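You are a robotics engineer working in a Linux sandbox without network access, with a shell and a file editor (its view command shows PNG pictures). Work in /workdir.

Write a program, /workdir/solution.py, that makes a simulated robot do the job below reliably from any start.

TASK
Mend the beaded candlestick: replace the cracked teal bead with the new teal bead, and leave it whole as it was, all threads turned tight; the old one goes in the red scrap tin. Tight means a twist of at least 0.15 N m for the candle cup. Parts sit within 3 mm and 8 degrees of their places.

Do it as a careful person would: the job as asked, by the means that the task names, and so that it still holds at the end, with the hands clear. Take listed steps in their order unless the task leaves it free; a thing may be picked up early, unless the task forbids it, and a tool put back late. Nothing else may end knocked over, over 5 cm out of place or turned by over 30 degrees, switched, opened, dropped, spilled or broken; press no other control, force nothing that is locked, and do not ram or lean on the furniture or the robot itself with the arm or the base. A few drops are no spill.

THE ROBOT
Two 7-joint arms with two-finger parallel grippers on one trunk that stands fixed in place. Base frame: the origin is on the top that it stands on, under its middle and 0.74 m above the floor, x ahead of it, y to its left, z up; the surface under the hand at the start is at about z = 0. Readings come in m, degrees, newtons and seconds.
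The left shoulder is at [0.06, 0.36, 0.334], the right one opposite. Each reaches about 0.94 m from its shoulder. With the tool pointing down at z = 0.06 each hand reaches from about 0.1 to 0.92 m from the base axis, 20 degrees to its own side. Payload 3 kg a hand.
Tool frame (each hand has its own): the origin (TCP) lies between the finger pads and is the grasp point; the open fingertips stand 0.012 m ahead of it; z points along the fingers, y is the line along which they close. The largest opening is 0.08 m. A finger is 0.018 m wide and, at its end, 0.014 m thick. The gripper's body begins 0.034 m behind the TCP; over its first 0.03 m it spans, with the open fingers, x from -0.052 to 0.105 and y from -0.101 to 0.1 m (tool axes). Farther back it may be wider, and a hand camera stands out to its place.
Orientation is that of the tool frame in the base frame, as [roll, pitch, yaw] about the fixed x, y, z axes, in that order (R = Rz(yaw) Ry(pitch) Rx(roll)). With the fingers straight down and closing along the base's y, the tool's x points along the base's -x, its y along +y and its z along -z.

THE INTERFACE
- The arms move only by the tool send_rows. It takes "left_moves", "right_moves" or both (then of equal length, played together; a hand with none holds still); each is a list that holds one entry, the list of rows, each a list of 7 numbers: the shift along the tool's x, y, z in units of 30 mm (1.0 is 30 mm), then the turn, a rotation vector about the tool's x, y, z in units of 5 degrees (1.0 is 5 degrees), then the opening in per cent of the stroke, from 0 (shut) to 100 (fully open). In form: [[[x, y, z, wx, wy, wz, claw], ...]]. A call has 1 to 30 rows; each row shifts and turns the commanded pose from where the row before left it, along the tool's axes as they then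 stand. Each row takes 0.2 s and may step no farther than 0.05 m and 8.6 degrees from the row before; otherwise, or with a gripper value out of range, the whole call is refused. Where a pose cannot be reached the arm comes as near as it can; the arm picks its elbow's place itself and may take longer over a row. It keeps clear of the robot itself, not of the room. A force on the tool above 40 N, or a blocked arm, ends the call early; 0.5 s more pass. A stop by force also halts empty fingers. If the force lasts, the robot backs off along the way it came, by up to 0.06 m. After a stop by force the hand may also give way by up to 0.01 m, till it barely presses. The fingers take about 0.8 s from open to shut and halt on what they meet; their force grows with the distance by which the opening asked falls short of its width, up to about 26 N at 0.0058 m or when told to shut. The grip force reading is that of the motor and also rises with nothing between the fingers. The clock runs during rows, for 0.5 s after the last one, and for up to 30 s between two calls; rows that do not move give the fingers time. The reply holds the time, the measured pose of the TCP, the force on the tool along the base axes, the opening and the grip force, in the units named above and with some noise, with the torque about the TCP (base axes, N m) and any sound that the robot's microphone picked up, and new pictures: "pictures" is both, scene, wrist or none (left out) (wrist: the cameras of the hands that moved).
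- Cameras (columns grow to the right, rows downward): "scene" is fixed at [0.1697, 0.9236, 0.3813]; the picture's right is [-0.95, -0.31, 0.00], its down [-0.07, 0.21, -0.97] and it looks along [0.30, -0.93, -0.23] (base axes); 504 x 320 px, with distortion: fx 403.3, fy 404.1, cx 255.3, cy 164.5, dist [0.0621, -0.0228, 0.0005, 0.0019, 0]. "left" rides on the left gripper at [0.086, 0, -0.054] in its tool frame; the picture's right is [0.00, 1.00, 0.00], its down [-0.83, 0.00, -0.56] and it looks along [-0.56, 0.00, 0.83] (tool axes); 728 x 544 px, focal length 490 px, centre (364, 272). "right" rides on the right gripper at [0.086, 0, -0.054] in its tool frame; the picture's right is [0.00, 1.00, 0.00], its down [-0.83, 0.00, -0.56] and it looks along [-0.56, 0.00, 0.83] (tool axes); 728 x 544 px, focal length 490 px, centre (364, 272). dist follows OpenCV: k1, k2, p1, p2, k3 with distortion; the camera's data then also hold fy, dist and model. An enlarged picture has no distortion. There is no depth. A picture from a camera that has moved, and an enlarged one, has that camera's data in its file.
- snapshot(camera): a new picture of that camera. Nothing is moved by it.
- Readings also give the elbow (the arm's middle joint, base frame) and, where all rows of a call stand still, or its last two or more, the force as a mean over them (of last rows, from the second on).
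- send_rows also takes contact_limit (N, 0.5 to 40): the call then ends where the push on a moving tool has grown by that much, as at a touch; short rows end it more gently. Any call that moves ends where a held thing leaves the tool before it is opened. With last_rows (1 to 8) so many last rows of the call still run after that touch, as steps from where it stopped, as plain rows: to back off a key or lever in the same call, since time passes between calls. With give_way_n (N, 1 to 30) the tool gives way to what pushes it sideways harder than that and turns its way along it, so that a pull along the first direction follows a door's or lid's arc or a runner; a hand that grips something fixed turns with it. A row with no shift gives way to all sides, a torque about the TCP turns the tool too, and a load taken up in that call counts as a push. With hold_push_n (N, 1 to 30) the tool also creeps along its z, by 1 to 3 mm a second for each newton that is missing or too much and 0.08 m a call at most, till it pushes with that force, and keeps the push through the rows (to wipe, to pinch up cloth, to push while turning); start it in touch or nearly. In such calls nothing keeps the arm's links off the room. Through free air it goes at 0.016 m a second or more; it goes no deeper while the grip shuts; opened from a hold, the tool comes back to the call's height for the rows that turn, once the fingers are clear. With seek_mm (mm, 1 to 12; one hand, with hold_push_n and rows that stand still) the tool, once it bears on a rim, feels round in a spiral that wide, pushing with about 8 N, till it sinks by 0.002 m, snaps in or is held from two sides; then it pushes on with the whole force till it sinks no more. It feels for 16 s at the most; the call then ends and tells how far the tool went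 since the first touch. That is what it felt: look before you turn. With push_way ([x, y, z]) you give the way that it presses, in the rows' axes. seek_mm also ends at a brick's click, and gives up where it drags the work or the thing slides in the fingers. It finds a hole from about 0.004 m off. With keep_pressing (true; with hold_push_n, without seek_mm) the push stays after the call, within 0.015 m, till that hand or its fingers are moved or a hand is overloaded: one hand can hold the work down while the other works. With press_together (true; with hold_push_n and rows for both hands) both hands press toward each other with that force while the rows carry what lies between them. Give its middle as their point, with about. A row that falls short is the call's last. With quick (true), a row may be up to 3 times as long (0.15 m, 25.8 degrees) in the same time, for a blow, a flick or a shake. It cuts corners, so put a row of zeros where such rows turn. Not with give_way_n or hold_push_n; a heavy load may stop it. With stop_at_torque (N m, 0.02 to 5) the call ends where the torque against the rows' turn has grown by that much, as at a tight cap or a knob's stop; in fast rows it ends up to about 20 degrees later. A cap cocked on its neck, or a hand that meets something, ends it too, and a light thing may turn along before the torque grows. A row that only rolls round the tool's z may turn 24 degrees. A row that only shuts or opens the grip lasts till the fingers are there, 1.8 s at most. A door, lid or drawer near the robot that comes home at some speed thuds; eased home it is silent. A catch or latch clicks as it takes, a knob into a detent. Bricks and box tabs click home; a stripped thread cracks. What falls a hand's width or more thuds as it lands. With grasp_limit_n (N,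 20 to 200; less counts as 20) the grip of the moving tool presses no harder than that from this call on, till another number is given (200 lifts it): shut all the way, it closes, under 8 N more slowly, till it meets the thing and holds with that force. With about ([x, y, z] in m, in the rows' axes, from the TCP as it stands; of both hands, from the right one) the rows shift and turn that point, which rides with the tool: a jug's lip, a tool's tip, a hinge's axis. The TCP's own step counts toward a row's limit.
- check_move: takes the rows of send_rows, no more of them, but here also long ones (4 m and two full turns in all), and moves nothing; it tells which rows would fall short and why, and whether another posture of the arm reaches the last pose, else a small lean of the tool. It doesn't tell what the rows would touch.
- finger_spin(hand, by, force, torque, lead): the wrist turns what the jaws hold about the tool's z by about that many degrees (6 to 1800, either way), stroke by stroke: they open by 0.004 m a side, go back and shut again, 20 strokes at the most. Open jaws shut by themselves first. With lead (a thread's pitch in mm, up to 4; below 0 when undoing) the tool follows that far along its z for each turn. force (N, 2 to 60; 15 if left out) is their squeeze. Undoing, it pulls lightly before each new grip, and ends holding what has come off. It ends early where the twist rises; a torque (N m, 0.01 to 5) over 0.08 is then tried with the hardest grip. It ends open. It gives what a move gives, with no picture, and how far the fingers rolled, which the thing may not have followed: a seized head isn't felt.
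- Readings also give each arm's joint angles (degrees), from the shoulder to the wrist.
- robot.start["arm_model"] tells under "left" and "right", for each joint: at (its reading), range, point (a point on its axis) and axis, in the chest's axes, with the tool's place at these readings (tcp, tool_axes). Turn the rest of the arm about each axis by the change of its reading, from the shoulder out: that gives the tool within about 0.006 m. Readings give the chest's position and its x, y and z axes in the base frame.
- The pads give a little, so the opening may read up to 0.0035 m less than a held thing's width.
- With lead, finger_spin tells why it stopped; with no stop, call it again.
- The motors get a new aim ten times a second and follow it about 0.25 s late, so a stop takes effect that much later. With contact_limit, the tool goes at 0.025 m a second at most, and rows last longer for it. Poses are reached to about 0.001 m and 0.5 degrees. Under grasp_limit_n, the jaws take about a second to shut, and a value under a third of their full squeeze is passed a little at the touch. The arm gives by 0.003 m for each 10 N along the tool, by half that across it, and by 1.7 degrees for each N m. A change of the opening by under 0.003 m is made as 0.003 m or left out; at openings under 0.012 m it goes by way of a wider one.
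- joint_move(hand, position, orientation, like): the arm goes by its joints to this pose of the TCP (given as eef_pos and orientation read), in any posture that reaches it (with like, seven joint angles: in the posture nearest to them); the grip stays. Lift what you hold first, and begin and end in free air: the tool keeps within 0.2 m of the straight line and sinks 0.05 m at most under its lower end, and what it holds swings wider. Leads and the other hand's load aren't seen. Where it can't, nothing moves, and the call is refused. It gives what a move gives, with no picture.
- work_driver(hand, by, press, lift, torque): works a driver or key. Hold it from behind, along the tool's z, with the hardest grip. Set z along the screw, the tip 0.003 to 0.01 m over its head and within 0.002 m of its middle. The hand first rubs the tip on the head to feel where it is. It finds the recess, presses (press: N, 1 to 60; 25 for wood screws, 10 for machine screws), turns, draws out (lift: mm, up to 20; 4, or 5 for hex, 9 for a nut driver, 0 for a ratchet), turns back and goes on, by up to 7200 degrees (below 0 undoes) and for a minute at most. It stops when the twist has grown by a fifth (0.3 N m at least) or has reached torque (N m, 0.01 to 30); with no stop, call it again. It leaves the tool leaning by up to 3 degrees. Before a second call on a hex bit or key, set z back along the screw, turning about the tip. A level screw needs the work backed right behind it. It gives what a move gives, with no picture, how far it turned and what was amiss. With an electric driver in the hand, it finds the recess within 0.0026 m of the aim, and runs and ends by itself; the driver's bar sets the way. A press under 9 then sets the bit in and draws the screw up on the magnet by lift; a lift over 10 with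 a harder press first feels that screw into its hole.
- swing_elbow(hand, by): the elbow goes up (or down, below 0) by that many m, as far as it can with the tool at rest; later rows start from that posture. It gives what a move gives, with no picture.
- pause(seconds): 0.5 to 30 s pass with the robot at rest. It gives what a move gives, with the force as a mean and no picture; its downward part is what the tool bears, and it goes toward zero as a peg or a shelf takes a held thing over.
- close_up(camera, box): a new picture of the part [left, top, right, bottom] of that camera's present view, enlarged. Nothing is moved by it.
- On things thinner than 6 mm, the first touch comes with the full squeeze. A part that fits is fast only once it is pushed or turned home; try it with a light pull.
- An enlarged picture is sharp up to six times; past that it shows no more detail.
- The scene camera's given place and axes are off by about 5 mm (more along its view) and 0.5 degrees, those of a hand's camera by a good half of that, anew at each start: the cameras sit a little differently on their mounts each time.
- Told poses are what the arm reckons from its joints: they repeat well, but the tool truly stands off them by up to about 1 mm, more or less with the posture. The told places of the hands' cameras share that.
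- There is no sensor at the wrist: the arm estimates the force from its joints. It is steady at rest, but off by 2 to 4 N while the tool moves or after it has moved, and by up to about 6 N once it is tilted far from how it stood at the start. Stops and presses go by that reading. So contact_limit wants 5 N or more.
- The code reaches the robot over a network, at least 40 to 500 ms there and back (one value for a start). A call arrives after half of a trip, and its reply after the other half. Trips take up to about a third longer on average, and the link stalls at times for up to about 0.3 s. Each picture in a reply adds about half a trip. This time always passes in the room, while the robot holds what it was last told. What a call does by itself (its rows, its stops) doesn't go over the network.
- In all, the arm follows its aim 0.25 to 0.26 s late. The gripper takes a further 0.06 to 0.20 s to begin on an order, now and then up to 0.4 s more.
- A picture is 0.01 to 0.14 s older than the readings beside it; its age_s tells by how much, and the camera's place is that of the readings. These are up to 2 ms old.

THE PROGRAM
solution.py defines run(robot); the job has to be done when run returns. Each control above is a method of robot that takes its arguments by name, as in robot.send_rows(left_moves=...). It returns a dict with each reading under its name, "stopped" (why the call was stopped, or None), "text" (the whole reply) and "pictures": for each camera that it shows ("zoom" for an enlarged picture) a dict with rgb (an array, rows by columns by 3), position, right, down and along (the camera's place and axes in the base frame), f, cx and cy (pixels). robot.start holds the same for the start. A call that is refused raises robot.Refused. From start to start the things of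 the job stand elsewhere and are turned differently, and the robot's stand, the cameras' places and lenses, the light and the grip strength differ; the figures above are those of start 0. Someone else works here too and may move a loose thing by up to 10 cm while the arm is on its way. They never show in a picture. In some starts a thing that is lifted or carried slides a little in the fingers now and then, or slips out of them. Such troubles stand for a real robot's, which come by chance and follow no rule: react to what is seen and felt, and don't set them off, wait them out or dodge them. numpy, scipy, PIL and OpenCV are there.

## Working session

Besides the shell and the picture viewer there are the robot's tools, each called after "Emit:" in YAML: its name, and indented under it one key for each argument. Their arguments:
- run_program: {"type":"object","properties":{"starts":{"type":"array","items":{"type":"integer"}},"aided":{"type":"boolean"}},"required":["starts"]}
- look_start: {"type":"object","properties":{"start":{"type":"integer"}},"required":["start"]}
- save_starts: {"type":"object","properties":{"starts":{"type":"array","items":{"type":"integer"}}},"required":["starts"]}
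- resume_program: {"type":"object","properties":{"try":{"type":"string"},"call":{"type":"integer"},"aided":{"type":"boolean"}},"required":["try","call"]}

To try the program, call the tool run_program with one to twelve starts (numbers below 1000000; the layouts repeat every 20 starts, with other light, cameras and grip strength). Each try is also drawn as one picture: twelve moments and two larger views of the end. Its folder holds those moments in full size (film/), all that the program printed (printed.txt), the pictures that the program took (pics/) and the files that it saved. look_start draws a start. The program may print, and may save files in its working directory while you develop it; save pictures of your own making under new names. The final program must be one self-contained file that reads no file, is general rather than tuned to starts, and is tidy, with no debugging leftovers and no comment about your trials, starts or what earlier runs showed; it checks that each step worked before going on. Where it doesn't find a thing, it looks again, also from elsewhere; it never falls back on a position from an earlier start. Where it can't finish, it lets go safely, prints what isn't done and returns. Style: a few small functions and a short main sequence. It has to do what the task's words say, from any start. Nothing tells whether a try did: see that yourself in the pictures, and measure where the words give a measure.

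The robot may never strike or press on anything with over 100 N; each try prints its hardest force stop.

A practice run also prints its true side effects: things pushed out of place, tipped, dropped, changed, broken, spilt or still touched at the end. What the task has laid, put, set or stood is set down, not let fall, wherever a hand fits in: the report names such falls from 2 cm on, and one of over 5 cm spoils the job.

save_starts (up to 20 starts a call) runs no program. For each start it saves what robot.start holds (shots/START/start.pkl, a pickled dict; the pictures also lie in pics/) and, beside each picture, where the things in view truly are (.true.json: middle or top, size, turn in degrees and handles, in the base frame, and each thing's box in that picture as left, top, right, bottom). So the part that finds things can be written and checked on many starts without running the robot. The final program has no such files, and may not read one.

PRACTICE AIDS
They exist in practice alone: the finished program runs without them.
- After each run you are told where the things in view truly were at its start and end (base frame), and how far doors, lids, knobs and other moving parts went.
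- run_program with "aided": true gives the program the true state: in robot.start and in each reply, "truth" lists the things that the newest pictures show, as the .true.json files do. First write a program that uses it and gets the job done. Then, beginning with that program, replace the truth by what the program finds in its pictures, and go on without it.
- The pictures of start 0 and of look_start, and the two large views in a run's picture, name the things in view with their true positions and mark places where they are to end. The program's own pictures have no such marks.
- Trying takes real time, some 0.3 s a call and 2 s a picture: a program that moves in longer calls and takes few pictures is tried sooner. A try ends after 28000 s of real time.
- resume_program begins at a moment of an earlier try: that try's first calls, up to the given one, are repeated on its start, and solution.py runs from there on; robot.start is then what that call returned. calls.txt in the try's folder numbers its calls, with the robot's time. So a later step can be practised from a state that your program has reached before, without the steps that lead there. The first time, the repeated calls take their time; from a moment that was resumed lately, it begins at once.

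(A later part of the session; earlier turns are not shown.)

Emit:
run_program:
  starts: [300,301,302,303,304,305,306,307,308,309]
  aided: false

```text
start 300: the program ran to its end; ended at 999 s after 539 calls; force stops 0; side effects: none; picture: runs/041_start300/film.png
truly, at the start (base frame, m): candlestick foot middle [0.336, 0.146, 0.093], turned -118.0 degrees; brass spacer middle [0.336, 0.146, 0.041], turned -118.0 degrees; large white bead middle [0.336, 0.146, 0.064], turned -118.0 degrees; new teal bead middle [0.32, 0.331, 0.03], turned -97.0 degrees; brass spacer middle [0.336, 0.146, 0.123], turned -118.0 degrees; large orange bead middle [0.336, 0.146, 0.142], turned -118.0 degrees; drip pan middle [0.336, 0.146, 0.161], turned -118.0 degrees; candle cup middle [0.336, 0.146, 0.183], turned -118.0 degrees; cracked teal bead middle [0.336, 0.146, 0.1], turned -118.0 degrees; candlestick leaflet middle [0.618, 0.148, 0.133], turned -91.0 degrees; red scrap tin middle [0.336, -0.054, 0.026], turned -97.0 degrees
truly, at the end (base frame, m): candlestick foot middle [0.336, 0.146, 0.093], turned -125.0 degrees; brass spacer middle [0.336, 0.147, 0.041], turned -125.0 degrees; large white bead middle [0.336, 0.147, 0.064], turned -125.0 degrees; new teal bead middle [0.336, 0.147, 0.1], turned 23.0 degrees; brass spacer middle [0.336, 0.147, 0.123], turned -124.0 degrees; large orange bead middle [0.336, 0.147, 0.142], turned -173.0 degrees; drip pan middle [0.335, 0.147, 0.161], turned -125.0 degrees; candle cup middle [0.336, 0.146, 0.183], turned -62.0 degrees; cracked teal bead middle [0.335, -0.054, 0.037], turned 139.0 degrees; scrap tin top [0.336, -0.053, 0.016], turned -97.0 degrees
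Looking again: the orange bead is not where it was.
The candlestick is mended.

start 301: the program ran to its end; ended at 884 s after 455 calls; force stops 0; side effects: none; picture: runs/041_start301/film.png
truly, at the start (base frame, m): candlestick foot middle [0.323, -0.018, 0.093], turned -113.0 degrees; brass spacer middle [0.323, -0.018, 0.041], turned -113.0 degrees; large white bead middle [0.323, -0.018, 0.064], turned -113.0 degrees; new teal bead middle [0.317, 0.182, 0.03], turned -92.0 degrees; brass spacer middle [0.323, -0.018, 0.123], turned -113.0 degrees; large orange bead middle [0.323, -0.018, 0.142], turned -113.0 degrees; drip pan middle [0.323, -0.018, 0.161], turned -113.0 degrees; candle cup middle [0.323, -0.018, 0.183], turned -113.0 degrees; cracked teal bead middle [0.323, -0.018, 0.1], turned -113.0 degrees; candlestick leaflet middle [0.593, 0.015, 0.133], turned -87.0 degrees; red scrap tin middle [0.364, -0.2, 0.026], turned -92.0 degrees
truly, at the end (base frame, m): candlestick foot middle [0.328, -0.023, 0.093], turned -124.0 degrees; brass spacer middle [0.328, -0.024, 0.041], turned -124.0 degrees; large white bead middle [0.328, -0.024, 0.064], turned -124.0 degrees; new teal bead middle [0.328, -0.024, 0.1], turned 123.0 degrees; brass spacer middle [0.328, -0.024, 0.123], turned -48.0 degrees; large orange bead middle [0.328, -0.024, 0.142], turned -139.0 degrees; drip pan middle [0.328, -0.024, 0.161], turned -140.0 degrees; candle cup middle [0.328, -0.023, 0.183], turned 114.0 degrees; cracked teal bead middle [0.365, -0.198, 0.037], turned -177.0 degrees; scrap tin top [0.364, -0.2, 0.016], turned -92.0 degrees
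The candlestick is mended.

start 302: the program ran to its end; ended at 971 s after 488 calls; force stops 0; side effects: none; picture: runs/041_start302/film.png
truly, at the start (base frame, m): candlestick foot middle [0.272, 0.123, 0.093], turned -88.0 degrees; brass spacer middle [0.272, 0.123, 0.041], turned -88.0 degrees; large white bead middle [0.272, 0.123, 0.064], turned -88.0 degrees; new teal bead middle [0.329, 0.249, 0.03], turned -97.0 degrees; brass spacer middle [0.272, 0.123, 0.123], turned -88.0 degrees; large orange bead middle [0.272, 0.123, 0.142], turned -88.0 degrees; drip pan middle [0.272, 0.123, 0.161], turned -88.0 degrees; candle cup middle [0.272, 0.123, 0.183], turned -88.0 degrees; cracked teal bead middle [0.272, 0.123, 0.1], turned -88.0 degrees; scrap tin top [0.344, -0.136, 0.016], turned -97.0 degrees; candlestick leaflet middle [0.619, 0.052, 0.133], turned -88.0 degrees
truly, at the end (base frame, m): candlestick foot middle [0.272, 0.125, 0.093], turned -96.0 degrees; brass spacer middle [0.272, 0.125, 0.041], turned -97.0 degrees; large white bead middle [0.272, 0.125, 0.064], turned -97.0 degrees; new teal bead middle [0.272, 0.125, 0.1], turned 0.0 degrees; brass spacer middle [0.272, 0.126, 0.123], turned -95.0 degrees; large orange bead middle [0.272, 0.126, 0.142], turned -97.0 degrees; drip pan middle [0.272, 0.126, 0.161], turned -95.0 degrees; candle cup middle [0.272, 0.125, 0.183], turned 128.0 degrees; cracked teal bead middle [0.344, -0.132, 0.037], turned -155.0 degrees; scrap tin top [0.344, -0.135, 0.016], turned -97.0 degrees
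The candlestick is mended.

start 303: the program ran to its end; ended at 995 s after 468 calls; force stops 0; side effects: none; picture: runs/041_start303/film.png
truly, at the start (base frame, m): candlestick foot middle [0.289, 0.11, 0.093], turned -86.0 degrees; brass spacer middle [0.289, 0.11, 0.041], turned -86.0 degrees; large white bead middle [0.289, 0.11, 0.064], turned -86.0 degrees; new teal bead middle [0.322, 0.226, 0.03], turned -87.0 degrees; brass spacer middle [0.289, 0.11, 0.123], turned -86.0 degrees; large orange bead middle [0.289, 0.11, 0.142], turned -86.0 degrees; drip pan middle [0.289, 0.11, 0.161], turned -86.0 degrees; candle cup middle [0.289, 0.11, 0.183], turned -86.0 degrees; cracked teal bead middle [0.289, 0.11, 0.1], turned -86.0 degrees; scrap tin top [0.383, -0.02, 0.016], turned -33.0 degrees; candlestick leaflet middle [0.622, 0.062, 0.133], turned -90.0 degrees; red scrap tin middle [0.383, -0.02, 0.026], turned -33.0 degrees; repair board middle [0.35, 0.057, 0.012], turned -87.0 degrees
truly, at the end (base frame, m): candlestick foot middle [0.288, 0.11, 0.093], turned -90.0 degrees; brass spacer middle [0.288, 0.11, 0.041], turned -90.0 degrees; large white bead middle [0.288, 0.11, 0.064], turned -90.0 degrees; new teal bead middle [0.287, 0.11, 0.1], turned -4.0 degrees; brass spacer middle [0.288, 0.11, 0.123], turned -94.0 degrees; large orange bead middle [0.288, 0.11, 0.142], turned -94.0 degrees; drip pan middle [0.288, 0.11, 0.161], turned -100.0 degrees; candle cup middle [0.288, 0.11, 0.183], turned 155.0 degrees; cracked teal bead middle [0.383, -0.021, 0.037], turned -105.0 degrees; scrap tin top [0.382, -0.02, 0.016], turned -33.0 degrees
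The candlestick is mended.

start 304: the program ran to its end; ended at 995 s after 513 calls; force stops 0; side effects: none; picture: runs/041_start304/film.png
truly, at the start (base frame, m): candlestick foot middle [0.405, 0.243, 0.093], turned -77.0 degrees; brass spacer middle [0.405, 0.243, 0.041], turned -77.0 degrees; large white bead middle [0.405, 0.243, 0.064], turned -77.0 degrees; new teal bead middle [0.331, 0.335, 0.03], turned -94.0 degrees; brass spacer middle [0.405, 0.243, 0.123], turned -77.0 degrees; large orange bead middle [0.405, 0.243, 0.142], turned -77.0 degrees; drip pan middle [0.405, 0.243, 0.161], turned -77.0 degrees; candle cup middle [0.405, 0.243, 0.183], turned -77.0 degrees; cracked teal bead middle [0.405, 0.243, 0.1], turned -77.0 degrees; scrap tin top [0.349, 0.102, 0.016], turned -111.0 degrees; candlestick leaflet middle [0.609, 0.173, 0.133], turned -89.0 degrees; red scrap tin middle [0.349, 0.102, 0.026], turned -111.0 degrees
truly, at the end (base frame, m): candlestick foot middle [0.403, 0.243, 0.093], turned -92.0 degrees; brass spacer middle [0.403, 0.243, 0.041], turned -92.0 degrees; large white bead middle [0.403, 0.243, 0.064], turned -92.0 degrees; new teal bead middle [0.402, 0.242, 0.1], turned -102.0 degrees; brass spacer middle [0.402, 0.243, 0.123], turned -92.0 degrees; large orange bead middle [0.402, 0.242, 0.142], turned -89.0 degrees; drip pan middle [0.402, 0.243, 0.161], turned -96.0 degrees; candle cup middle [0.403, 0.243, 0.183], turned 126.0 degrees; cracked teal bead middle [0.349, 0.104, 0.037], turned -112.0 degrees; scrap tin top [0.349, 0.102, 0.016], turned -111.0 degrees
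The candlestick is mended.

start 305: the program ran to its end; ended at 1381 s after 680 calls; force stops 0; side effects: none; picture: runs/041_start305/film.png
truly, at the start (base frame, m): candlestick foot middle [0.263, 0.116, 0.093], turned -88.0 degrees; large white bead middle [0.263, 0.116, 0.064], turned -88.0 degrees; new teal bead middle [0.284, 0.265, 0.03], turned -91.0 degrees; brass spacer middle [0.263, 0.116, 0.123], turned -88.0 degrees; drip pan middle [0.263, 0.116, 0.161], turned -88.0 degrees; candle cup middle [0.263, 0.116, 0.183], turned -88.0 degrees; cracked teal bead middle [0.263, 0.116, 0.1], turned -88.0 degrees; candlestick leaflet middle [0.552, 0.127, 0.133], turned -90.0 degrees
truly, at the end (base frame, m): candlestick foot middle [0.268, 0.118, 0.093], turned -94.0 degrees; large white bead middle [0.268, 0.118, 0.064], turned -95.0 degrees; new teal bead middle [0.267, 0.117, 0.1], turned -13.0 degrees; brass spacer middle [0.268, 0.118, 0.123], turned -94.0 degrees; drip pan middle [0.268, 0.118, 0.161], turned 122.0 degrees; candle cup middle [0.268, 0.118, 0.183], turned 85.0 degrees; cracked teal bead middle [0.339, -0.115, 0.037], turned -149.0 degrees; scrap tin top [0.337, -0.115, 0.016], turned -91.0 degrees
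Looking again: the part slipped from the fingers.
Looking again: the part slipped from the fingers.
Looking again: the fingers did not get the drip pan.
The candlestick is mended.

start 306: the program ran to its end; ended at 1118 s after 576 calls; force stops 0; side effects: none; picture: runs/041_start306/film.png
truly, at the start (base frame, m): candlestick foot middle [0.267, 0.227, 0.093], turned -108.0 degrees; brass spacer middle [0.267, 0.227, 0.041], turned -108.0 degrees; large white bead middle [0.267, 0.227, 0.064], turned -108.0 degrees; new teal bead middle [0.289, 0.352, 0.03], turned -94.0 degrees; brass spacer middle [0.267, 0.227, 0.123], turned -108.0 degrees; large orange bead middle [0.267, 0.227, 0.142], turned -108.0 degrees; drip pan middle [0.267, 0.227, 0.161], turned -108.0 degrees; candle cup middle [0.267, 0.227, 0.183], turned -108.0 degrees; cracked teal bead middle [0.267, 0.227, 0.1], turned -108.0 degrees; candlestick leaflet middle [0.568, 0.18, 0.133], turned -88.0 degrees; red scrap tin middle [0.325, -0.031, 0.026], turned -94.0 degrees
truly, at the end (base frame, m): candlestick foot middle [0.262, 0.23, 0.093], turned -116.0 degrees; brass spacer middle [0.262, 0.23, 0.041], turned -117.0 degrees; large white bead middle [0.262, 0.23, 0.064], turned -117.0 degrees; new teal bead middle [0.261, 0.23, 0.1], turned -65.0 degrees; brass spacer middle [0.261, 0.23, 0.123], turned -154.0 degrees; large orange bead middle [0.261, 0.23, 0.142], turned -132.0 degrees; drip pan middle [0.261, 0.23, 0.161], turned -122.0 degrees; candle cup middle [0.262, 0.23, 0.183], turned -15.0 degrees; cracked teal bead middle [0.324, -0.032, 0.037], turned -113.0 degrees; scrap tin top [0.325, -0.03, 0.016], turned -94.0 degrees
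Looking again: the brass spacer did not come to its seat.
The candlestick is mended.

start 307: the program ran to its end; ended at 1043 s after 534 calls; force stops 0; side effects: none; picture: runs/041_start307/film.png
truly, at the start (base frame, m): candlestick foot middle [0.39, 0.168, 0.093], turned -104.0 degrees; brass spacer middle [0.39, 0.168, 0.041], turned -104.0 degrees; large white bead middle [0.39, 0.168, 0.064], turned -104.0 degrees; new teal bead middle [0.332, 0.296, 0.03], turned -91.0 degrees; brass spacer middle [0.39, 0.168, 0.123], turned -104.0 degrees; large orange bead middle [0.39, 0.168, 0.142], turned -104.0 degrees; drip pan middle [0.39, 0.168, 0.161], turned -104.0 degrees; candle cup middle [0.39, 0.168, 0.183], turned -104.0 degrees; cracked teal bead middle [0.39, 0.168, 0.1], turned -104.0 degrees; candlestick leaflet middle [0.603, 0.082, 0.133], turned -90.0 degrees
truly, at the end (base frame, m): candlestick foot middle [0.391, 0.171, 0.093], turned -113.0 degrees; brass spacer middle [0.391, 0.172, 0.041], turned -113.0 degrees; large white bead middle [0.391, 0.172, 0.064], turned -113.0 degrees; new teal bead middle [0.39, 0.171, 0.1], turned -171.0 degrees; brass spacer middle [0.39, 0.172, 0.123], turned -94.0 degrees; large orange bead middle [0.39, 0.171, 0.142], turned -112.0 degrees; drip pan middle [0.391, 0.172, 0.161], turned -113.0 degrees; candle cup middle [0.391, 0.171, 0.183], turned 122.0 degrees; cracked teal bead middle [0.385, -0.084, 0.037], turned 134.0 degrees; scrap tin top [0.384, -0.085, 0.016], turned -91.0 degrees
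The candlestick is mended.

start 308: the program ran to its end; ended at 978 s after 526 calls; force stops 0; side effects: none; picture: runs/041_start308/film.png
truly, at the start (base frame, m): candlestick foot middle [0.331, 0.184, 0.093], turned -133.0 degrees; brass spacer middle [0.331, 0.184, 0.041], turned -133.0 degrees; large white bead middle [0.331, 0.184, 0.064], turned -133.0 degrees; new teal bead middle [0.338, 0.278, 0.03], turned -89.0 degrees; brass spacer middle [0.331, 0.184, 0.123], turned -133.0 degrees; large orange bead middle [0.331, 0.184, 0.142], turned -133.0 degrees; drip pan middle [0.331, 0.184, 0.161], turned -133.0 degrees; candle cup middle [0.331, 0.184, 0.183], turned -133.0 degrees; cracked teal bead middle [0.331, 0.184, 0.1], turned -133.0 degrees; scrap tin top [0.339, 0.035, 0.016], turned -139.0 degrees; candlestick leaflet middle [0.617, 0.056, 0.133], turned -90.0 degrees; red scrap tin middle [0.339, 0.035, 0.026], turned -139.0 degrees; repair board middle [0.361, 0.108, 0.012], turned -89.0 degrees
truly, at the end (base frame, m): candlestick foot middle [0.328, 0.188, 0.093], turned -136.0 degrees; brass spacer middle [0.328, 0.188, 0.041], turned -136.0 degrees; large white bead middle [0.328, 0.189, 0.064], turned -136.0 degrees; new teal bead middle [0.327, 0.189, 0.1], turned 174.0 degrees; brass spacer middle [0.327, 0.189, 0.123], turned -132.0 degrees; large orange bead middle [0.327, 0.189, 0.142], turned -137.0 degrees; drip pan middle [0.327, 0.189, 0.161], turned -136.0 degrees; candle cup middle [0.328, 0.188, 0.183], turned 112.0 degrees; cracked teal bead middle [0.338, 0.037, 0.037], turned -2.0 degrees; scrap tin top [0.339, 0.035, 0.016], turned -139.0 degrees
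The candlestick is mended.

start 309: the program ran to its end; ended at 1210 s after 535 calls; force stops 0; side effects: none; picture: runs/041_start309/film.png
truly, at the start (base frame, m): candlestick foot middle [0.285, 0.184, 0.093], turned -90.0 degrees; brass spacer middle [0.285, 0.184, 0.041], turned -90.0 degrees; large white bead middle [0.285, 0.184, 0.064], turned -90.0 degrees; new teal bead middle [0.319, 0.268, 0.03], turned -87.0 degrees; brass spacer middle [0.285, 0.184, 0.123], turned -90.0 degrees; large orange bead middle [0.285, 0.184, 0.142], turned -90.0 degrees; drip pan middle [0.285, 0.184, 0.161], turned -90.0 degrees; candle cup middle [0.285, 0.184, 0.183], turned -90.0 degrees; cracked teal bead middle [0.285, 0.184, 0.1], turned -90.0 degrees; candlestick leaflet middle [0.617, 0.111, 0.133], turned -88.0 degrees; red scrap tin middle [0.391, 0.022, 0.026], turned 141.0 degrees
truly, at the end (base frame, m): candlestick foot middle [0.285, 0.185, 0.093], turned -100.0 degrees; brass spacer middle [0.285, 0.185, 0.041], turned -100.0 degrees; large white bead middle [0.284, 0.185, 0.064], turned -100.0 degrees; new teal bead middle [0.284, 0.185, 0.1], turned -125.0 degrees; brass spacer middle [0.284, 0.185, 0.123], turned -99.0 degrees; large orange bead middle [0.284, 0.185, 0.142], turned -98.0 degrees; drip pan middle [0.285, 0.185, 0.161], turned -97.0 degrees; candle cup middle [0.285, 0.185, 0.183], turned 135.0 degrees; cracked teal bead middle [0.389, 0.025, 0.037], turned -58.0 degrees; scrap tin top [0.391, 0.022, 0.016], turned 141.0 degrees
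The candlestick is mended.
```

View /workdir/runs/041_start305/film.png

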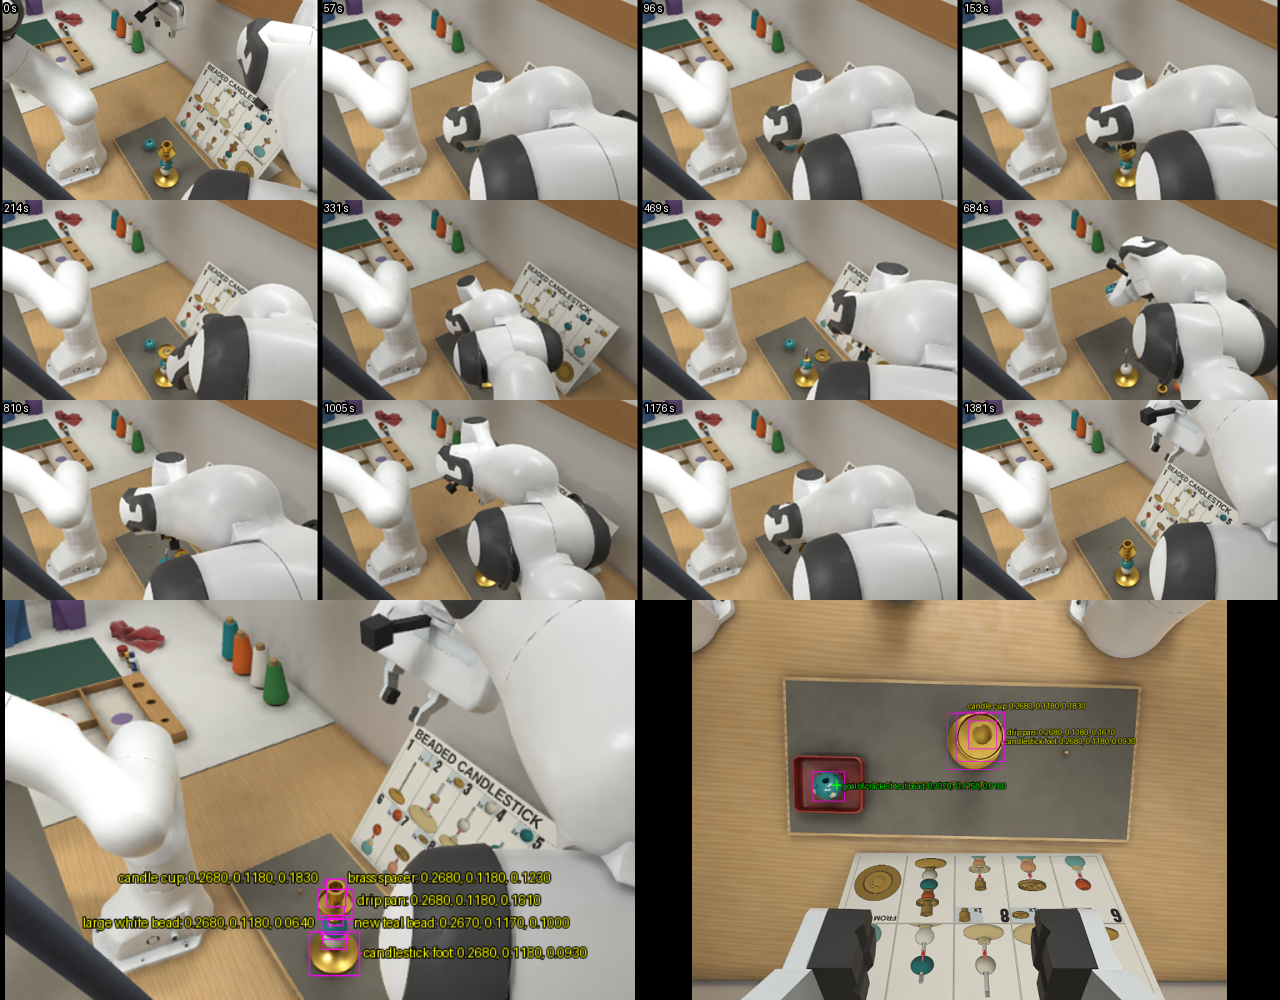

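```bash
cd /workdir; cat dev/x10.py; cat dev/build.sh; ls runs/041_start305; grep -n -i "slip\|left the tool\|thud\|sound" runs/041_start30*/calls.txt | head -20; tail -n 5 runs/041_start305/calls.txt
```

```text
def _experiment(robot):
    job = Job(robot); robot.job = job; arm = job.arm; b = job.bench
    arm.width = arm.opening
    r = robot.snapshot(camera='right')
    def truth(r, key):
        return next(t for t in r['truth'] if key in t['name'])
    c = np.array(truth(r, 'cup')['centre'])
    b.at[STICK] = upright(c, MAT_Z)
    job.round_cup(0, 40)
    def show(name):
        r = arm.reply
        try:
            cup, foot = truth(r, 'cup'), truth(r, 'foot')
            _plain_print(name, 'h%.1f z%.1f Tz %.3f F%s cup-foot %.1f foot %.1f' % (arm.heading, arm.pos[2] * 1000, arm.twist, arm.force.round(), (cup['yaw'] - foot['yaw']) % 360, foot['yaw']))
        except StopIteration:
            _plain_print(name, 'Tz', arm.twist)
    arm.twirl(0, 6); show('free cw'); arm.twirl(0, 2); show('free cw'); arm.twirl(0, 2); show('free cw')
    for k in range(2):
        arm.grip(0, grasp_limit_n=200); show('gripped')
        arm.press(0.009); show('pressed')
        for i in range(9):
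            arm.twirl(0.0002, 2); show('turn')
        arm.grip(0.042, rows=3); show('open')
        arm.twirl(-0.0108, 0); arm.twirl(0, 2); show('free cw')
    arm.rise()
#!/bin/bash
# build.sh final | debug [experiment.py]
cd /workdir/dev
cat p1_things.py p2_arm.py p3_sight.py p4_job.py > final.py
if [ "$1" = final ]; then cp final.py ../solution.py; else cat final.py wrap.py $2 > ../solution.py; fi
python3 -c "import ast;ast.parse(open('/workdir/solution.py').read())"; wc -l final.py
calls.txt
film
film.png
pics
printed.txt
solution.py
676 1372.4 s send_rows
677 1374.0 s send_rows
678 1375.9 s send_rows
679 1376.1 s snapshot
680 1380.5 s send_rows
```

Emit:
run_program:
  starts: [310,311,312,313,314,315,316,317,318,319]
  aided: false

```text
start 310: the program ran to its end; ended at 1005 s after 521 calls; force stops 0; side effects: none; picture: runs/042_start310/film.png
truly, at the start (base frame, m): candlestick foot middle [0.354, 0.244, 0.093], turned -55.0 degrees; brass spacer middle [0.354, 0.244, 0.041], turned -55.0 degrees; large white bead middle [0.354, 0.244, 0.064], turned -55.0 degrees; new teal bead middle [0.274, 0.292, 0.03], turned -88.0 degrees; brass spacer middle [0.354, 0.244, 0.123], turned -55.0 degrees; large orange bead middle [0.354, 0.244, 0.142], turned -55.0 degrees; drip pan middle [0.354, 0.244, 0.161], turned -55.0 degrees; candle cup middle [0.354, 0.244, 0.183], turned -55.0 degrees; cracked teal bead middle [0.354, 0.244, 0.1], turned -55.0 degrees; scrap tin top [0.271, 0.065, 0.016], turned 111.0 degrees; candlestick leaflet middle [0.571, 0.207, 0.133], turned -92.0 degrees; red scrap tin middle [0.271, 0.065, 0.026], turned 111.0 degrees; repair board middle [0.299, 0.123, 0.012], turned -88.0 degrees
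truly, at the end (base frame, m): candlestick foot middle [0.354, 0.242, 0.093], turned -62.0 degrees; brass spacer middle [0.354, 0.242, 0.041], turned -63.0 degrees; large white bead middle [0.354, 0.242, 0.064], turned -64.0 degrees; new teal bead middle [0.355, 0.242, 0.1], turned -1.0 degrees; brass spacer middle [0.354, 0.242, 0.123], turned -125.0 degrees; large orange bead middle [0.355, 0.242, 0.142], turned -64.0 degrees; drip pan middle [0.355, 0.242, 0.161], turned -66.0 degrees; candle cup middle [0.354, 0.242, 0.183], turned -178.0 degrees; cracked teal bead middle [0.272, 0.068, 0.037], turned 26.0 degrees; scrap tin top [0.271, 0.065, 0.016], turned 111.0 degrees
The candlestick is mended.

start 311: the program ran to its end; ended at 956 s after 495 calls; force stops 0; side effects: none; picture: runs/042_start311/film.png
truly, at the start (base frame, m): candlestick foot middle [0.315, 0.112, 0.093], turned -71.0 degrees; brass spacer middle [0.315, 0.112, 0.041], turned -71.0 degrees; large white bead middle [0.315, 0.112, 0.064], turned -71.0 degrees; new teal bead middle [0.317, 0.267, 0.03], turned -89.0 degrees; brass spacer middle [0.315, 0.112, 0.123], turned -71.0 degrees; large orange bead middle [0.315, 0.112, 0.142], turned -71.0 degrees; drip pan middle [0.315, 0.112, 0.161], turned -71.0 degrees; candle cup middle [0.315, 0.112, 0.183], turned -71.0 degrees; cracked teal bead middle [0.315, 0.112, 0.1], turned -71.0 degrees; candlestick leaflet middle [0.611, 0.072, 0.133], turned -91.0 degrees; red scrap tin middle [0.386, -0.111, 0.026], turned -89.0 degrees; repair board middle [0.341, 0.098, 0.012], turned -89.0 degrees
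truly, at the end (base frame, m): candlestick foot middle [0.314, 0.118, 0.093], turned -86.0 degrees; brass spacer middle [0.314, 0.118, 0.041], turned -86.0 degrees; large white bead middle [0.314, 0.118, 0.064], turned -86.0 degrees; new teal bead middle [0.314, 0.117, 0.1], turned -21.0 degrees; brass spacer middle [0.314, 0.118, 0.123], turned -86.0 degrees; large orange bead middle [0.314, 0.117, 0.142], turned -42.0 degrees; drip pan middle [0.314, 0.117, 0.161], turned -87.0 degrees; candle cup middle [0.314, 0.118, 0.183], turned 153.0 degrees; cracked teal bead middle [0.386, -0.109, 0.037], turned -140.0 degrees; scrap tin top [0.386, -0.111, 0.016], turned -89.0 degrees
The candlestick is mended.

start 312: the program ran to its end; ended at 1314 s after 607 calls; force stops 0; side effects: none; picture: runs/042_start312/film.png
truly, at the start (base frame, m): candlestick foot middle [0.215, -0.008, 0.093], turned -93.0 degrees; brass spacer middle [0.215, -0.008, 0.041], turned -93.0 degrees; large white bead middle [0.215, -0.008, 0.064], turned -93.0 degrees; brass spacer middle [0.215, -0.008, 0.123], turned -93.0 degrees; large orange bead middle [0.215, -0.008, 0.142], turned -93.0 degrees; drip pan middle [0.215, -0.008, 0.161], turned -93.0 degrees; candle cup middle [0.215, -0.008, 0.183], turned -93.0 degrees; cracked teal bead middle [0.215, -0.008, 0.1], turned -93.0 degrees; scrap tin top [0.307, 0.148, 0.016], turned 91.0 degrees; candlestick leaflet middle [0.503, 0.015, 0.133], turned -90.0 degrees; red scrap tin middle [0.307, 0.148, 0.026], turned 91.0 degrees
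truly, at the end (base frame, m): candlestick foot middle [0.213, -0.004, 0.093], turned -98.0 degrees; large white bead middle [0.213, -0.004, 0.064], turned -98.0 degrees; new teal bead middle [0.213, -0.004, 0.1], turned -49.0 degrees; drip pan middle [0.213, -0.003, 0.161], turned -63.0 degrees; candle cup middle [0.213, -0.004, 0.183], turned 143.0 degrees; cracked teal bead middle [0.307, 0.151, 0.037], turned 44.0 degrees; scrap tin top [0.307, 0.149, 0.016], turned 91.0 degrees
Looking again: the part slipped from the fingers.
Looking again: the part slipped from the fingers.
The candlestick is mended.

start 313: the program ran to its end; ended at 1112 s after 562 calls; force stops 0; side effects: none; picture: runs/042_start313/film.png
truly, at the start (base frame, m): candlestick foot middle [0.362, 0.13, 0.093], turned -123.0 degrees; brass spacer middle [0.362, 0.13, 0.041], turned -123.0 degrees; large white bead middle [0.362, 0.13, 0.064], turned -123.0 degrees; new teal bead middle [0.316, 0.22, 0.03], turned -91.0 degrees; brass spacer middle [0.362, 0.13, 0.123], turned -123.0 degrees; large orange bead middle [0.362, 0.13, 0.142], turned -123.0 degrees; drip pan middle [0.362, 0.13, 0.161], turned -123.0 degrees; candle cup middle [0.362, 0.13, 0.183], turned -123.0 degrees; cracked teal bead middle [0.362, 0.13, 0.1], turned -123.0 degrees; scrap tin top [0.369, -0.161, 0.016], turned -91.0 degrees; candlestick leaflet middle [0.607, 0.081, 0.133], turned -86.0 degrees; red scrap tin middle [0.369, -0.161, 0.026], turned -91.0 degrees
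truly, at the end (base frame, m): candlestick foot middle [0.367, 0.129, 0.093], turned -130.0 degrees; brass spacer middle [0.367, 0.129, 0.041], turned -131.0 degrees; large white bead middle [0.367, 0.129, 0.064], turned -131.0 degrees; new teal bead middle [0.367, 0.128, 0.1], turned 147.0 degrees; brass spacer middle [0.367, 0.128, 0.123], turned -130.0 degrees; large orange bead middle [0.367, 0.128, 0.142], turned -131.0 degrees; drip pan middle [0.367, 0.128, 0.161], turned 139.0 degrees; candle cup middle [0.367, 0.129, 0.183], turned 83.0 degrees; cracked teal bead middle [0.371, -0.162, 0.037], turned 143.0 degrees; scrap tin top [0.369, -0.161, 0.016], turned -91.0 degrees
Looking again: the part slipped from the fingers.
The candlestick is mended.

start 314: the program ran to its end; ended at 1105 s after 545 calls; force stops 0; side effects: none; picture: runs/042_start314/film.png
truly, at the start (base frame, m): candlestick foot middle [0.156, 0.1, 0.093], turned -119.0 degrees; brass spacer middle [0.156, 0.1, 0.041], turned -119.0 degrees; large white bead middle [0.156, 0.1, 0.064], turned -119.0 degrees; new teal bead middle [0.188, 0.174, 0.03], turned -91.0 degrees; brass spacer middle [0.156, 0.1, 0.123], turned -119.0 degrees; large orange bead middle [0.156, 0.1, 0.142], turned -119.0 degrees; drip pan middle [0.156, 0.1, 0.161], turned -119.0 degrees; candle cup middle [0.156, 0.1, 0.183], turned -119.0 degrees; cracked teal bead middle [0.156, 0.1, 0.1], turned -119.0 degrees; scrap tin top [0.271, -0.072, 0.016], turned 13.0 degrees; candlestick leaflet middle [0.477, 0.061, 0.133], turned -89.0 degrees; red scrap tin middle [0.271, -0.072, 0.026], turned 13.0 degrees
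truly, at the end (base frame, m): candlestick foot middle [0.158, 0.103, 0.093], turned -128.0 degrees; brass spacer middle [0.159, 0.103, 0.041], turned -129.0 degrees; large white bead middle [0.159, 0.103, 0.064], turned -129.0 degrees; new teal bead middle [0.158, 0.103, 0.1], turned -115.0 degrees; brass spacer middle [0.159, 0.103, 0.123], turned -128.0 degrees; large orange bead middle [0.159, 0.103, 0.142], turned 122.0 degrees; drip pan middle [0.159, 0.104, 0.161], turned -128.0 degrees; candle cup middle [0.158, 0.103, 0.183], turned 113.0 degrees; cracked teal bead middle [0.273, -0.071, 0.037], turned -31.0 degrees; scrap tin top [0.271, -0.071, 0.016], turned 13.0 degrees
Looking again: the orange bead is not where it was.
The candlestick is mended.

start 315: the program ran to its end; ended at 1091 s after 527 calls; force stops 0; side effects: none; picture: runs/042_start315/film.png
truly, at the start (base frame, m): candlestick foot middle [0.333, 0.136, 0.093], turned -120.0 degrees; brass spacer middle [0.333, 0.136, 0.041], turned -120.0 degrees; large white bead middle [0.333, 0.136, 0.064], turned -120.0 degrees; new teal bead middle [0.32, 0.262, 0.03], turned -92.0 degrees; brass spacer middle [0.333, 0.136, 0.123], turned -120.0 degrees; large orange bead middle [0.333, 0.136, 0.142], turned -120.0 degrees; drip pan middle [0.333, 0.136, 0.161], turned -120.0 degrees; candle cup middle [0.333, 0.136, 0.183], turned -120.0 degrees; cracked teal bead middle [0.333, 0.136, 0.1], turned -120.0 degrees; scrap tin top [0.368, -0.12, 0.016], turned -92.0 degrees; candlestick leaflet middle [0.598, -0.065, 0.133], turned -89.0 degrees; red scrap tin middle [0.368, -0.12, 0.026], turned -92.0 degrees; repair board middle [0.334, 0.091, 0.012], turned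 -92.0 degrees
truly, at the end (base frame, m): candlestick foot middle [0.337, 0.137, 0.093], turned -126.0 degrees; brass spacer middle [0.337, 0.137, 0.041], turned -127.0 degrees; large white bead middle [0.337, 0.137, 0.064], turned -127.0 degrees; new teal bead middle [0.337, 0.136, 0.1], turned -76.0 degrees; brass spacer middle [0.337, 0.137, 0.123], turned -126.0 degrees; large orange bead middle [0.337, 0.137, 0.142], turned -142.0 degrees; drip pan middle [0.337, 0.137, 0.161], turned -127.0 degrees; candle cup middle [0.337, 0.137, 0.183], turned 76.0 degrees; cracked teal bead middle [0.37, -0.12, 0.037], turned 161.0 degrees; scrap tin top [0.369, -0.119, 0.016], turned -92.0 degrees
The candlestick is mended.

start 316: the program ran to its end; ended at 1267 s after 559 calls; force stops 0; side effects: none; picture: runs/042_start316/film.png
truly, at the start (base frame, m): candlestick foot middle [0.285, 0.174, 0.093], turned -105.0 degrees; brass spacer middle [0.285, 0.174, 0.041], turned -105.0 degrees; large white bead middle [0.285, 0.174, 0.064], turned -105.0 degrees; new teal bead middle [0.33, 0.262, 0.03], turned -98.0 degrees; brass spacer middle [0.285, 0.174, 0.123], turned -105.0 degrees; large orange bead middle [0.285, 0.174, 0.142], turned -105.0 degrees; drip pan middle [0.285, 0.174, 0.161], turned -105.0 degrees; candle cup middle [0.285, 0.174, 0.183], turned -105.0 degrees; cracked teal bead middle [0.285, 0.174, 0.1], turned -105.0 degrees; scrap tin top [0.334, -0.123, 0.016], turned -98.0 degrees; candlestick leaflet middle [0.626, 0.024, 0.133], turned -90.0 degrees
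truly, at the end (base frame, m): candlestick foot middle [0.291, 0.173, 0.093], turned -101.0 degrees; brass spacer middle [0.291, 0.173, 0.041], turned -102.0 degrees; large white bead middle [0.291, 0.173, 0.064], turned -102.0 degrees; new teal bead middle [0.291, 0.173, 0.1], turned 49.0 degrees; brass spacer middle [0.291, 0.173, 0.123], turned -101.0 degrees; large orange bead middle [0.291, 0.173, 0.142], turned -102.0 degrees; drip pan middle [0.291, 0.173, 0.161], turned -129.0 degrees; candle cup middle [0.291, 0.173, 0.183], turned 134.0 degrees; cracked teal bead middle [0.335, -0.125, 0.037], turned -140.0 degrees; scrap tin top [0.335, -0.123, 0.016], turned -98.0 degrees
Looking again: the drip pan is not where it was.
The candlestick is mended.

start 317: the program ran to its end; ended at 1609 s after 774 calls; force stops 0; side effects: none; picture: runs/042_start317/film.png
truly, at the start (base frame, m): candlestick foot middle [0.323, 0.127, 0.093], turned -100.0 degrees; brass spacer middle [0.323, 0.127, 0.041], turned -100.0 degrees; large white bead middle [0.323, 0.127, 0.064], turned -100.0 degrees; new teal bead middle [0.231, 0.221, 0.03], turned -88.0 degrees; brass spacer middle [0.323, 0.127, 0.123], turned -100.0 degrees; large orange bead middle [0.323, 0.127, 0.142], turned -100.0 degrees; drip pan middle [0.323, 0.127, 0.161], turned -100.0 degrees; candle cup middle [0.323, 0.127, 0.183], turned -100.0 degrees; cracked teal bead middle [0.323, 0.127, 0.1], turned -100.0 degrees; scrap tin top [0.281, -0.031, 0.016], turned 145.0 degrees; candlestick leaflet middle [0.526, 0.074, 0.133], turned -88.0 degrees; red scrap tin middle [0.281, -0.031, 0.026], turned 145.0 degrees
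truly, at the end (base frame, m): candlestick foot middle [0.323, 0.128, 0.093], turned -106.0 degrees; brass spacer middle [0.323, 0.128, 0.041], turned -106.0 degrees; large white bead middle [0.323, 0.128, 0.064], turned -106.0 degrees; new teal bead middle [0.323, 0.128, 0.1], turned -48.0 degrees; brass spacer middle [0.323, 0.128, 0.123], turned -105.0 degrees; large orange bead middle [0.322, 0.128, 0.142], turned -106.0 degrees; drip pan middle [0.322, 0.128, 0.161], turned -103.0 degrees; candle cup middle [0.323, 0.128, 0.183], turned -22.0 degrees; cracked teal bead middle [0.28, -0.029, 0.037], turned -138.0 degrees; scrap tin top [0.281, -0.031, 0.016], turned 145.0 degrees
Looking again: the part slipped from the fingers.
Looking again: the part slipped from the fingers.
Looking again: the part slipped from the fingers.
The candlestick is mended.

start 318: the program ran to its end; ended at 1219 s after 559 calls; force stops 0; side effects: none; picture: runs/042_start318/film.png
truly, at the start (base frame, m): candlestick foot middle [0.286, 0.08, 0.093], turned -78.0 degrees; brass spacer middle [0.286, 0.08, 0.041], turned -78.0 degrees; large white bead middle [0.286, 0.08, 0.064], turned -78.0 degrees; new teal bead middle [0.284, 0.319, 0.03], turned -95.0 degrees; brass spacer middle [0.286, 0.08, 0.123], turned -78.0 degrees; large orange bead middle [0.286, 0.08, 0.142], turned -78.0 degrees; drip pan middle [0.286, 0.08, 0.161], turned -78.0 degrees; candle cup middle [0.286, 0.08, 0.183], turned -78.0 degrees; cracked teal bead middle [0.286, 0.08, 0.1], turned -78.0 degrees; candlestick leaflet middle [0.564, 0.125, 0.133], turned -89.0 degrees
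truly, at the end (base frame, m): candlestick foot middle [0.289, 0.081, 0.093], turned -80.0 degrees; brass spacer middle [0.289, 0.081, 0.041], turned -80.0 degrees; large white bead middle [0.289, 0.081, 0.064], turned -80.0 degrees; new teal bead middle [0.289, 0.081, 0.1], turned 13.0 degrees; brass spacer middle [0.289, 0.08, 0.123], turned -80.0 degrees; large orange bead middle [0.289, 0.08, 0.142], turned 60.0 degrees; drip pan middle [0.289, 0.08, 0.161], turned -93.0 degrees; candle cup middle [0.289, 0.081, 0.183], turned 47.0 degrees; cracked teal bead middle [0.314, -0.062, 0.037], turned -152.0 degrees; scrap tin top [0.314, -0.064, 0.016], turned -95.0 degrees
Looking again: the part slipped from the fingers.
The candlestick is mended.

start 319: the program ran to its end; ended at 1012 s after 505 calls; force stops 0; side effects: none; picture: runs/042_start319/film.png
truly, at the start (base frame, m): candlestick foot middle [0.278, 0.194, 0.093], turned -124.0 degrees; brass spacer middle [0.278, 0.194, 0.041], turned -124.0 degrees; large white bead middle [0.278, 0.194, 0.064], turned -124.0 degrees; new teal bead middle [0.271, 0.304, 0.03], turned -93.0 degrees; brass spacer middle [0.278, 0.194, 0.123], turned -124.0 degrees; large orange bead middle [0.278, 0.194, 0.142], turned -124.0 degrees; drip pan middle [0.278, 0.194, 0.161], turned -124.0 degrees; candle cup middle [0.278, 0.194, 0.183], turned -124.0 degrees; cracked teal bead middle [0.278, 0.194, 0.1], turned -124.0 degrees; candlestick leaflet middle [0.565, 0.119, 0.133], turned -92.0 degrees; repair board middle [0.282, 0.133, 0.012], turned -93.0 degrees; red scrap tin middle [0.312, -0.079, 0.026], turned -93.0 degrees
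truly, at the end (base frame, m): candlestick foot middle [0.275, 0.193, 0.093], turned -127.0 degrees; brass spacer middle [0.275, 0.193, 0.041], turned -127.0 degrees; large white bead middle [0.275, 0.193, 0.064], turned -127.0 degrees; new teal bead middle [0.276, 0.193, 0.1], turned -178.0 degrees; brass spacer middle [0.276, 0.192, 0.123], turned -131.0 degrees; large orange bead middle [0.275, 0.192, 0.142], turned -130.0 degrees; drip pan middle [0.276, 0.192, 0.161], turned -131.0 degrees; candle cup middle [0.275, 0.193, 0.183], turned 161.0 degrees; cracked teal bead middle [0.313, -0.08, 0.037], turned -144.0 degrees; scrap tin top [0.312, -0.079, 0.016], turned -93.0 degrees
The candlestick is mended.
```

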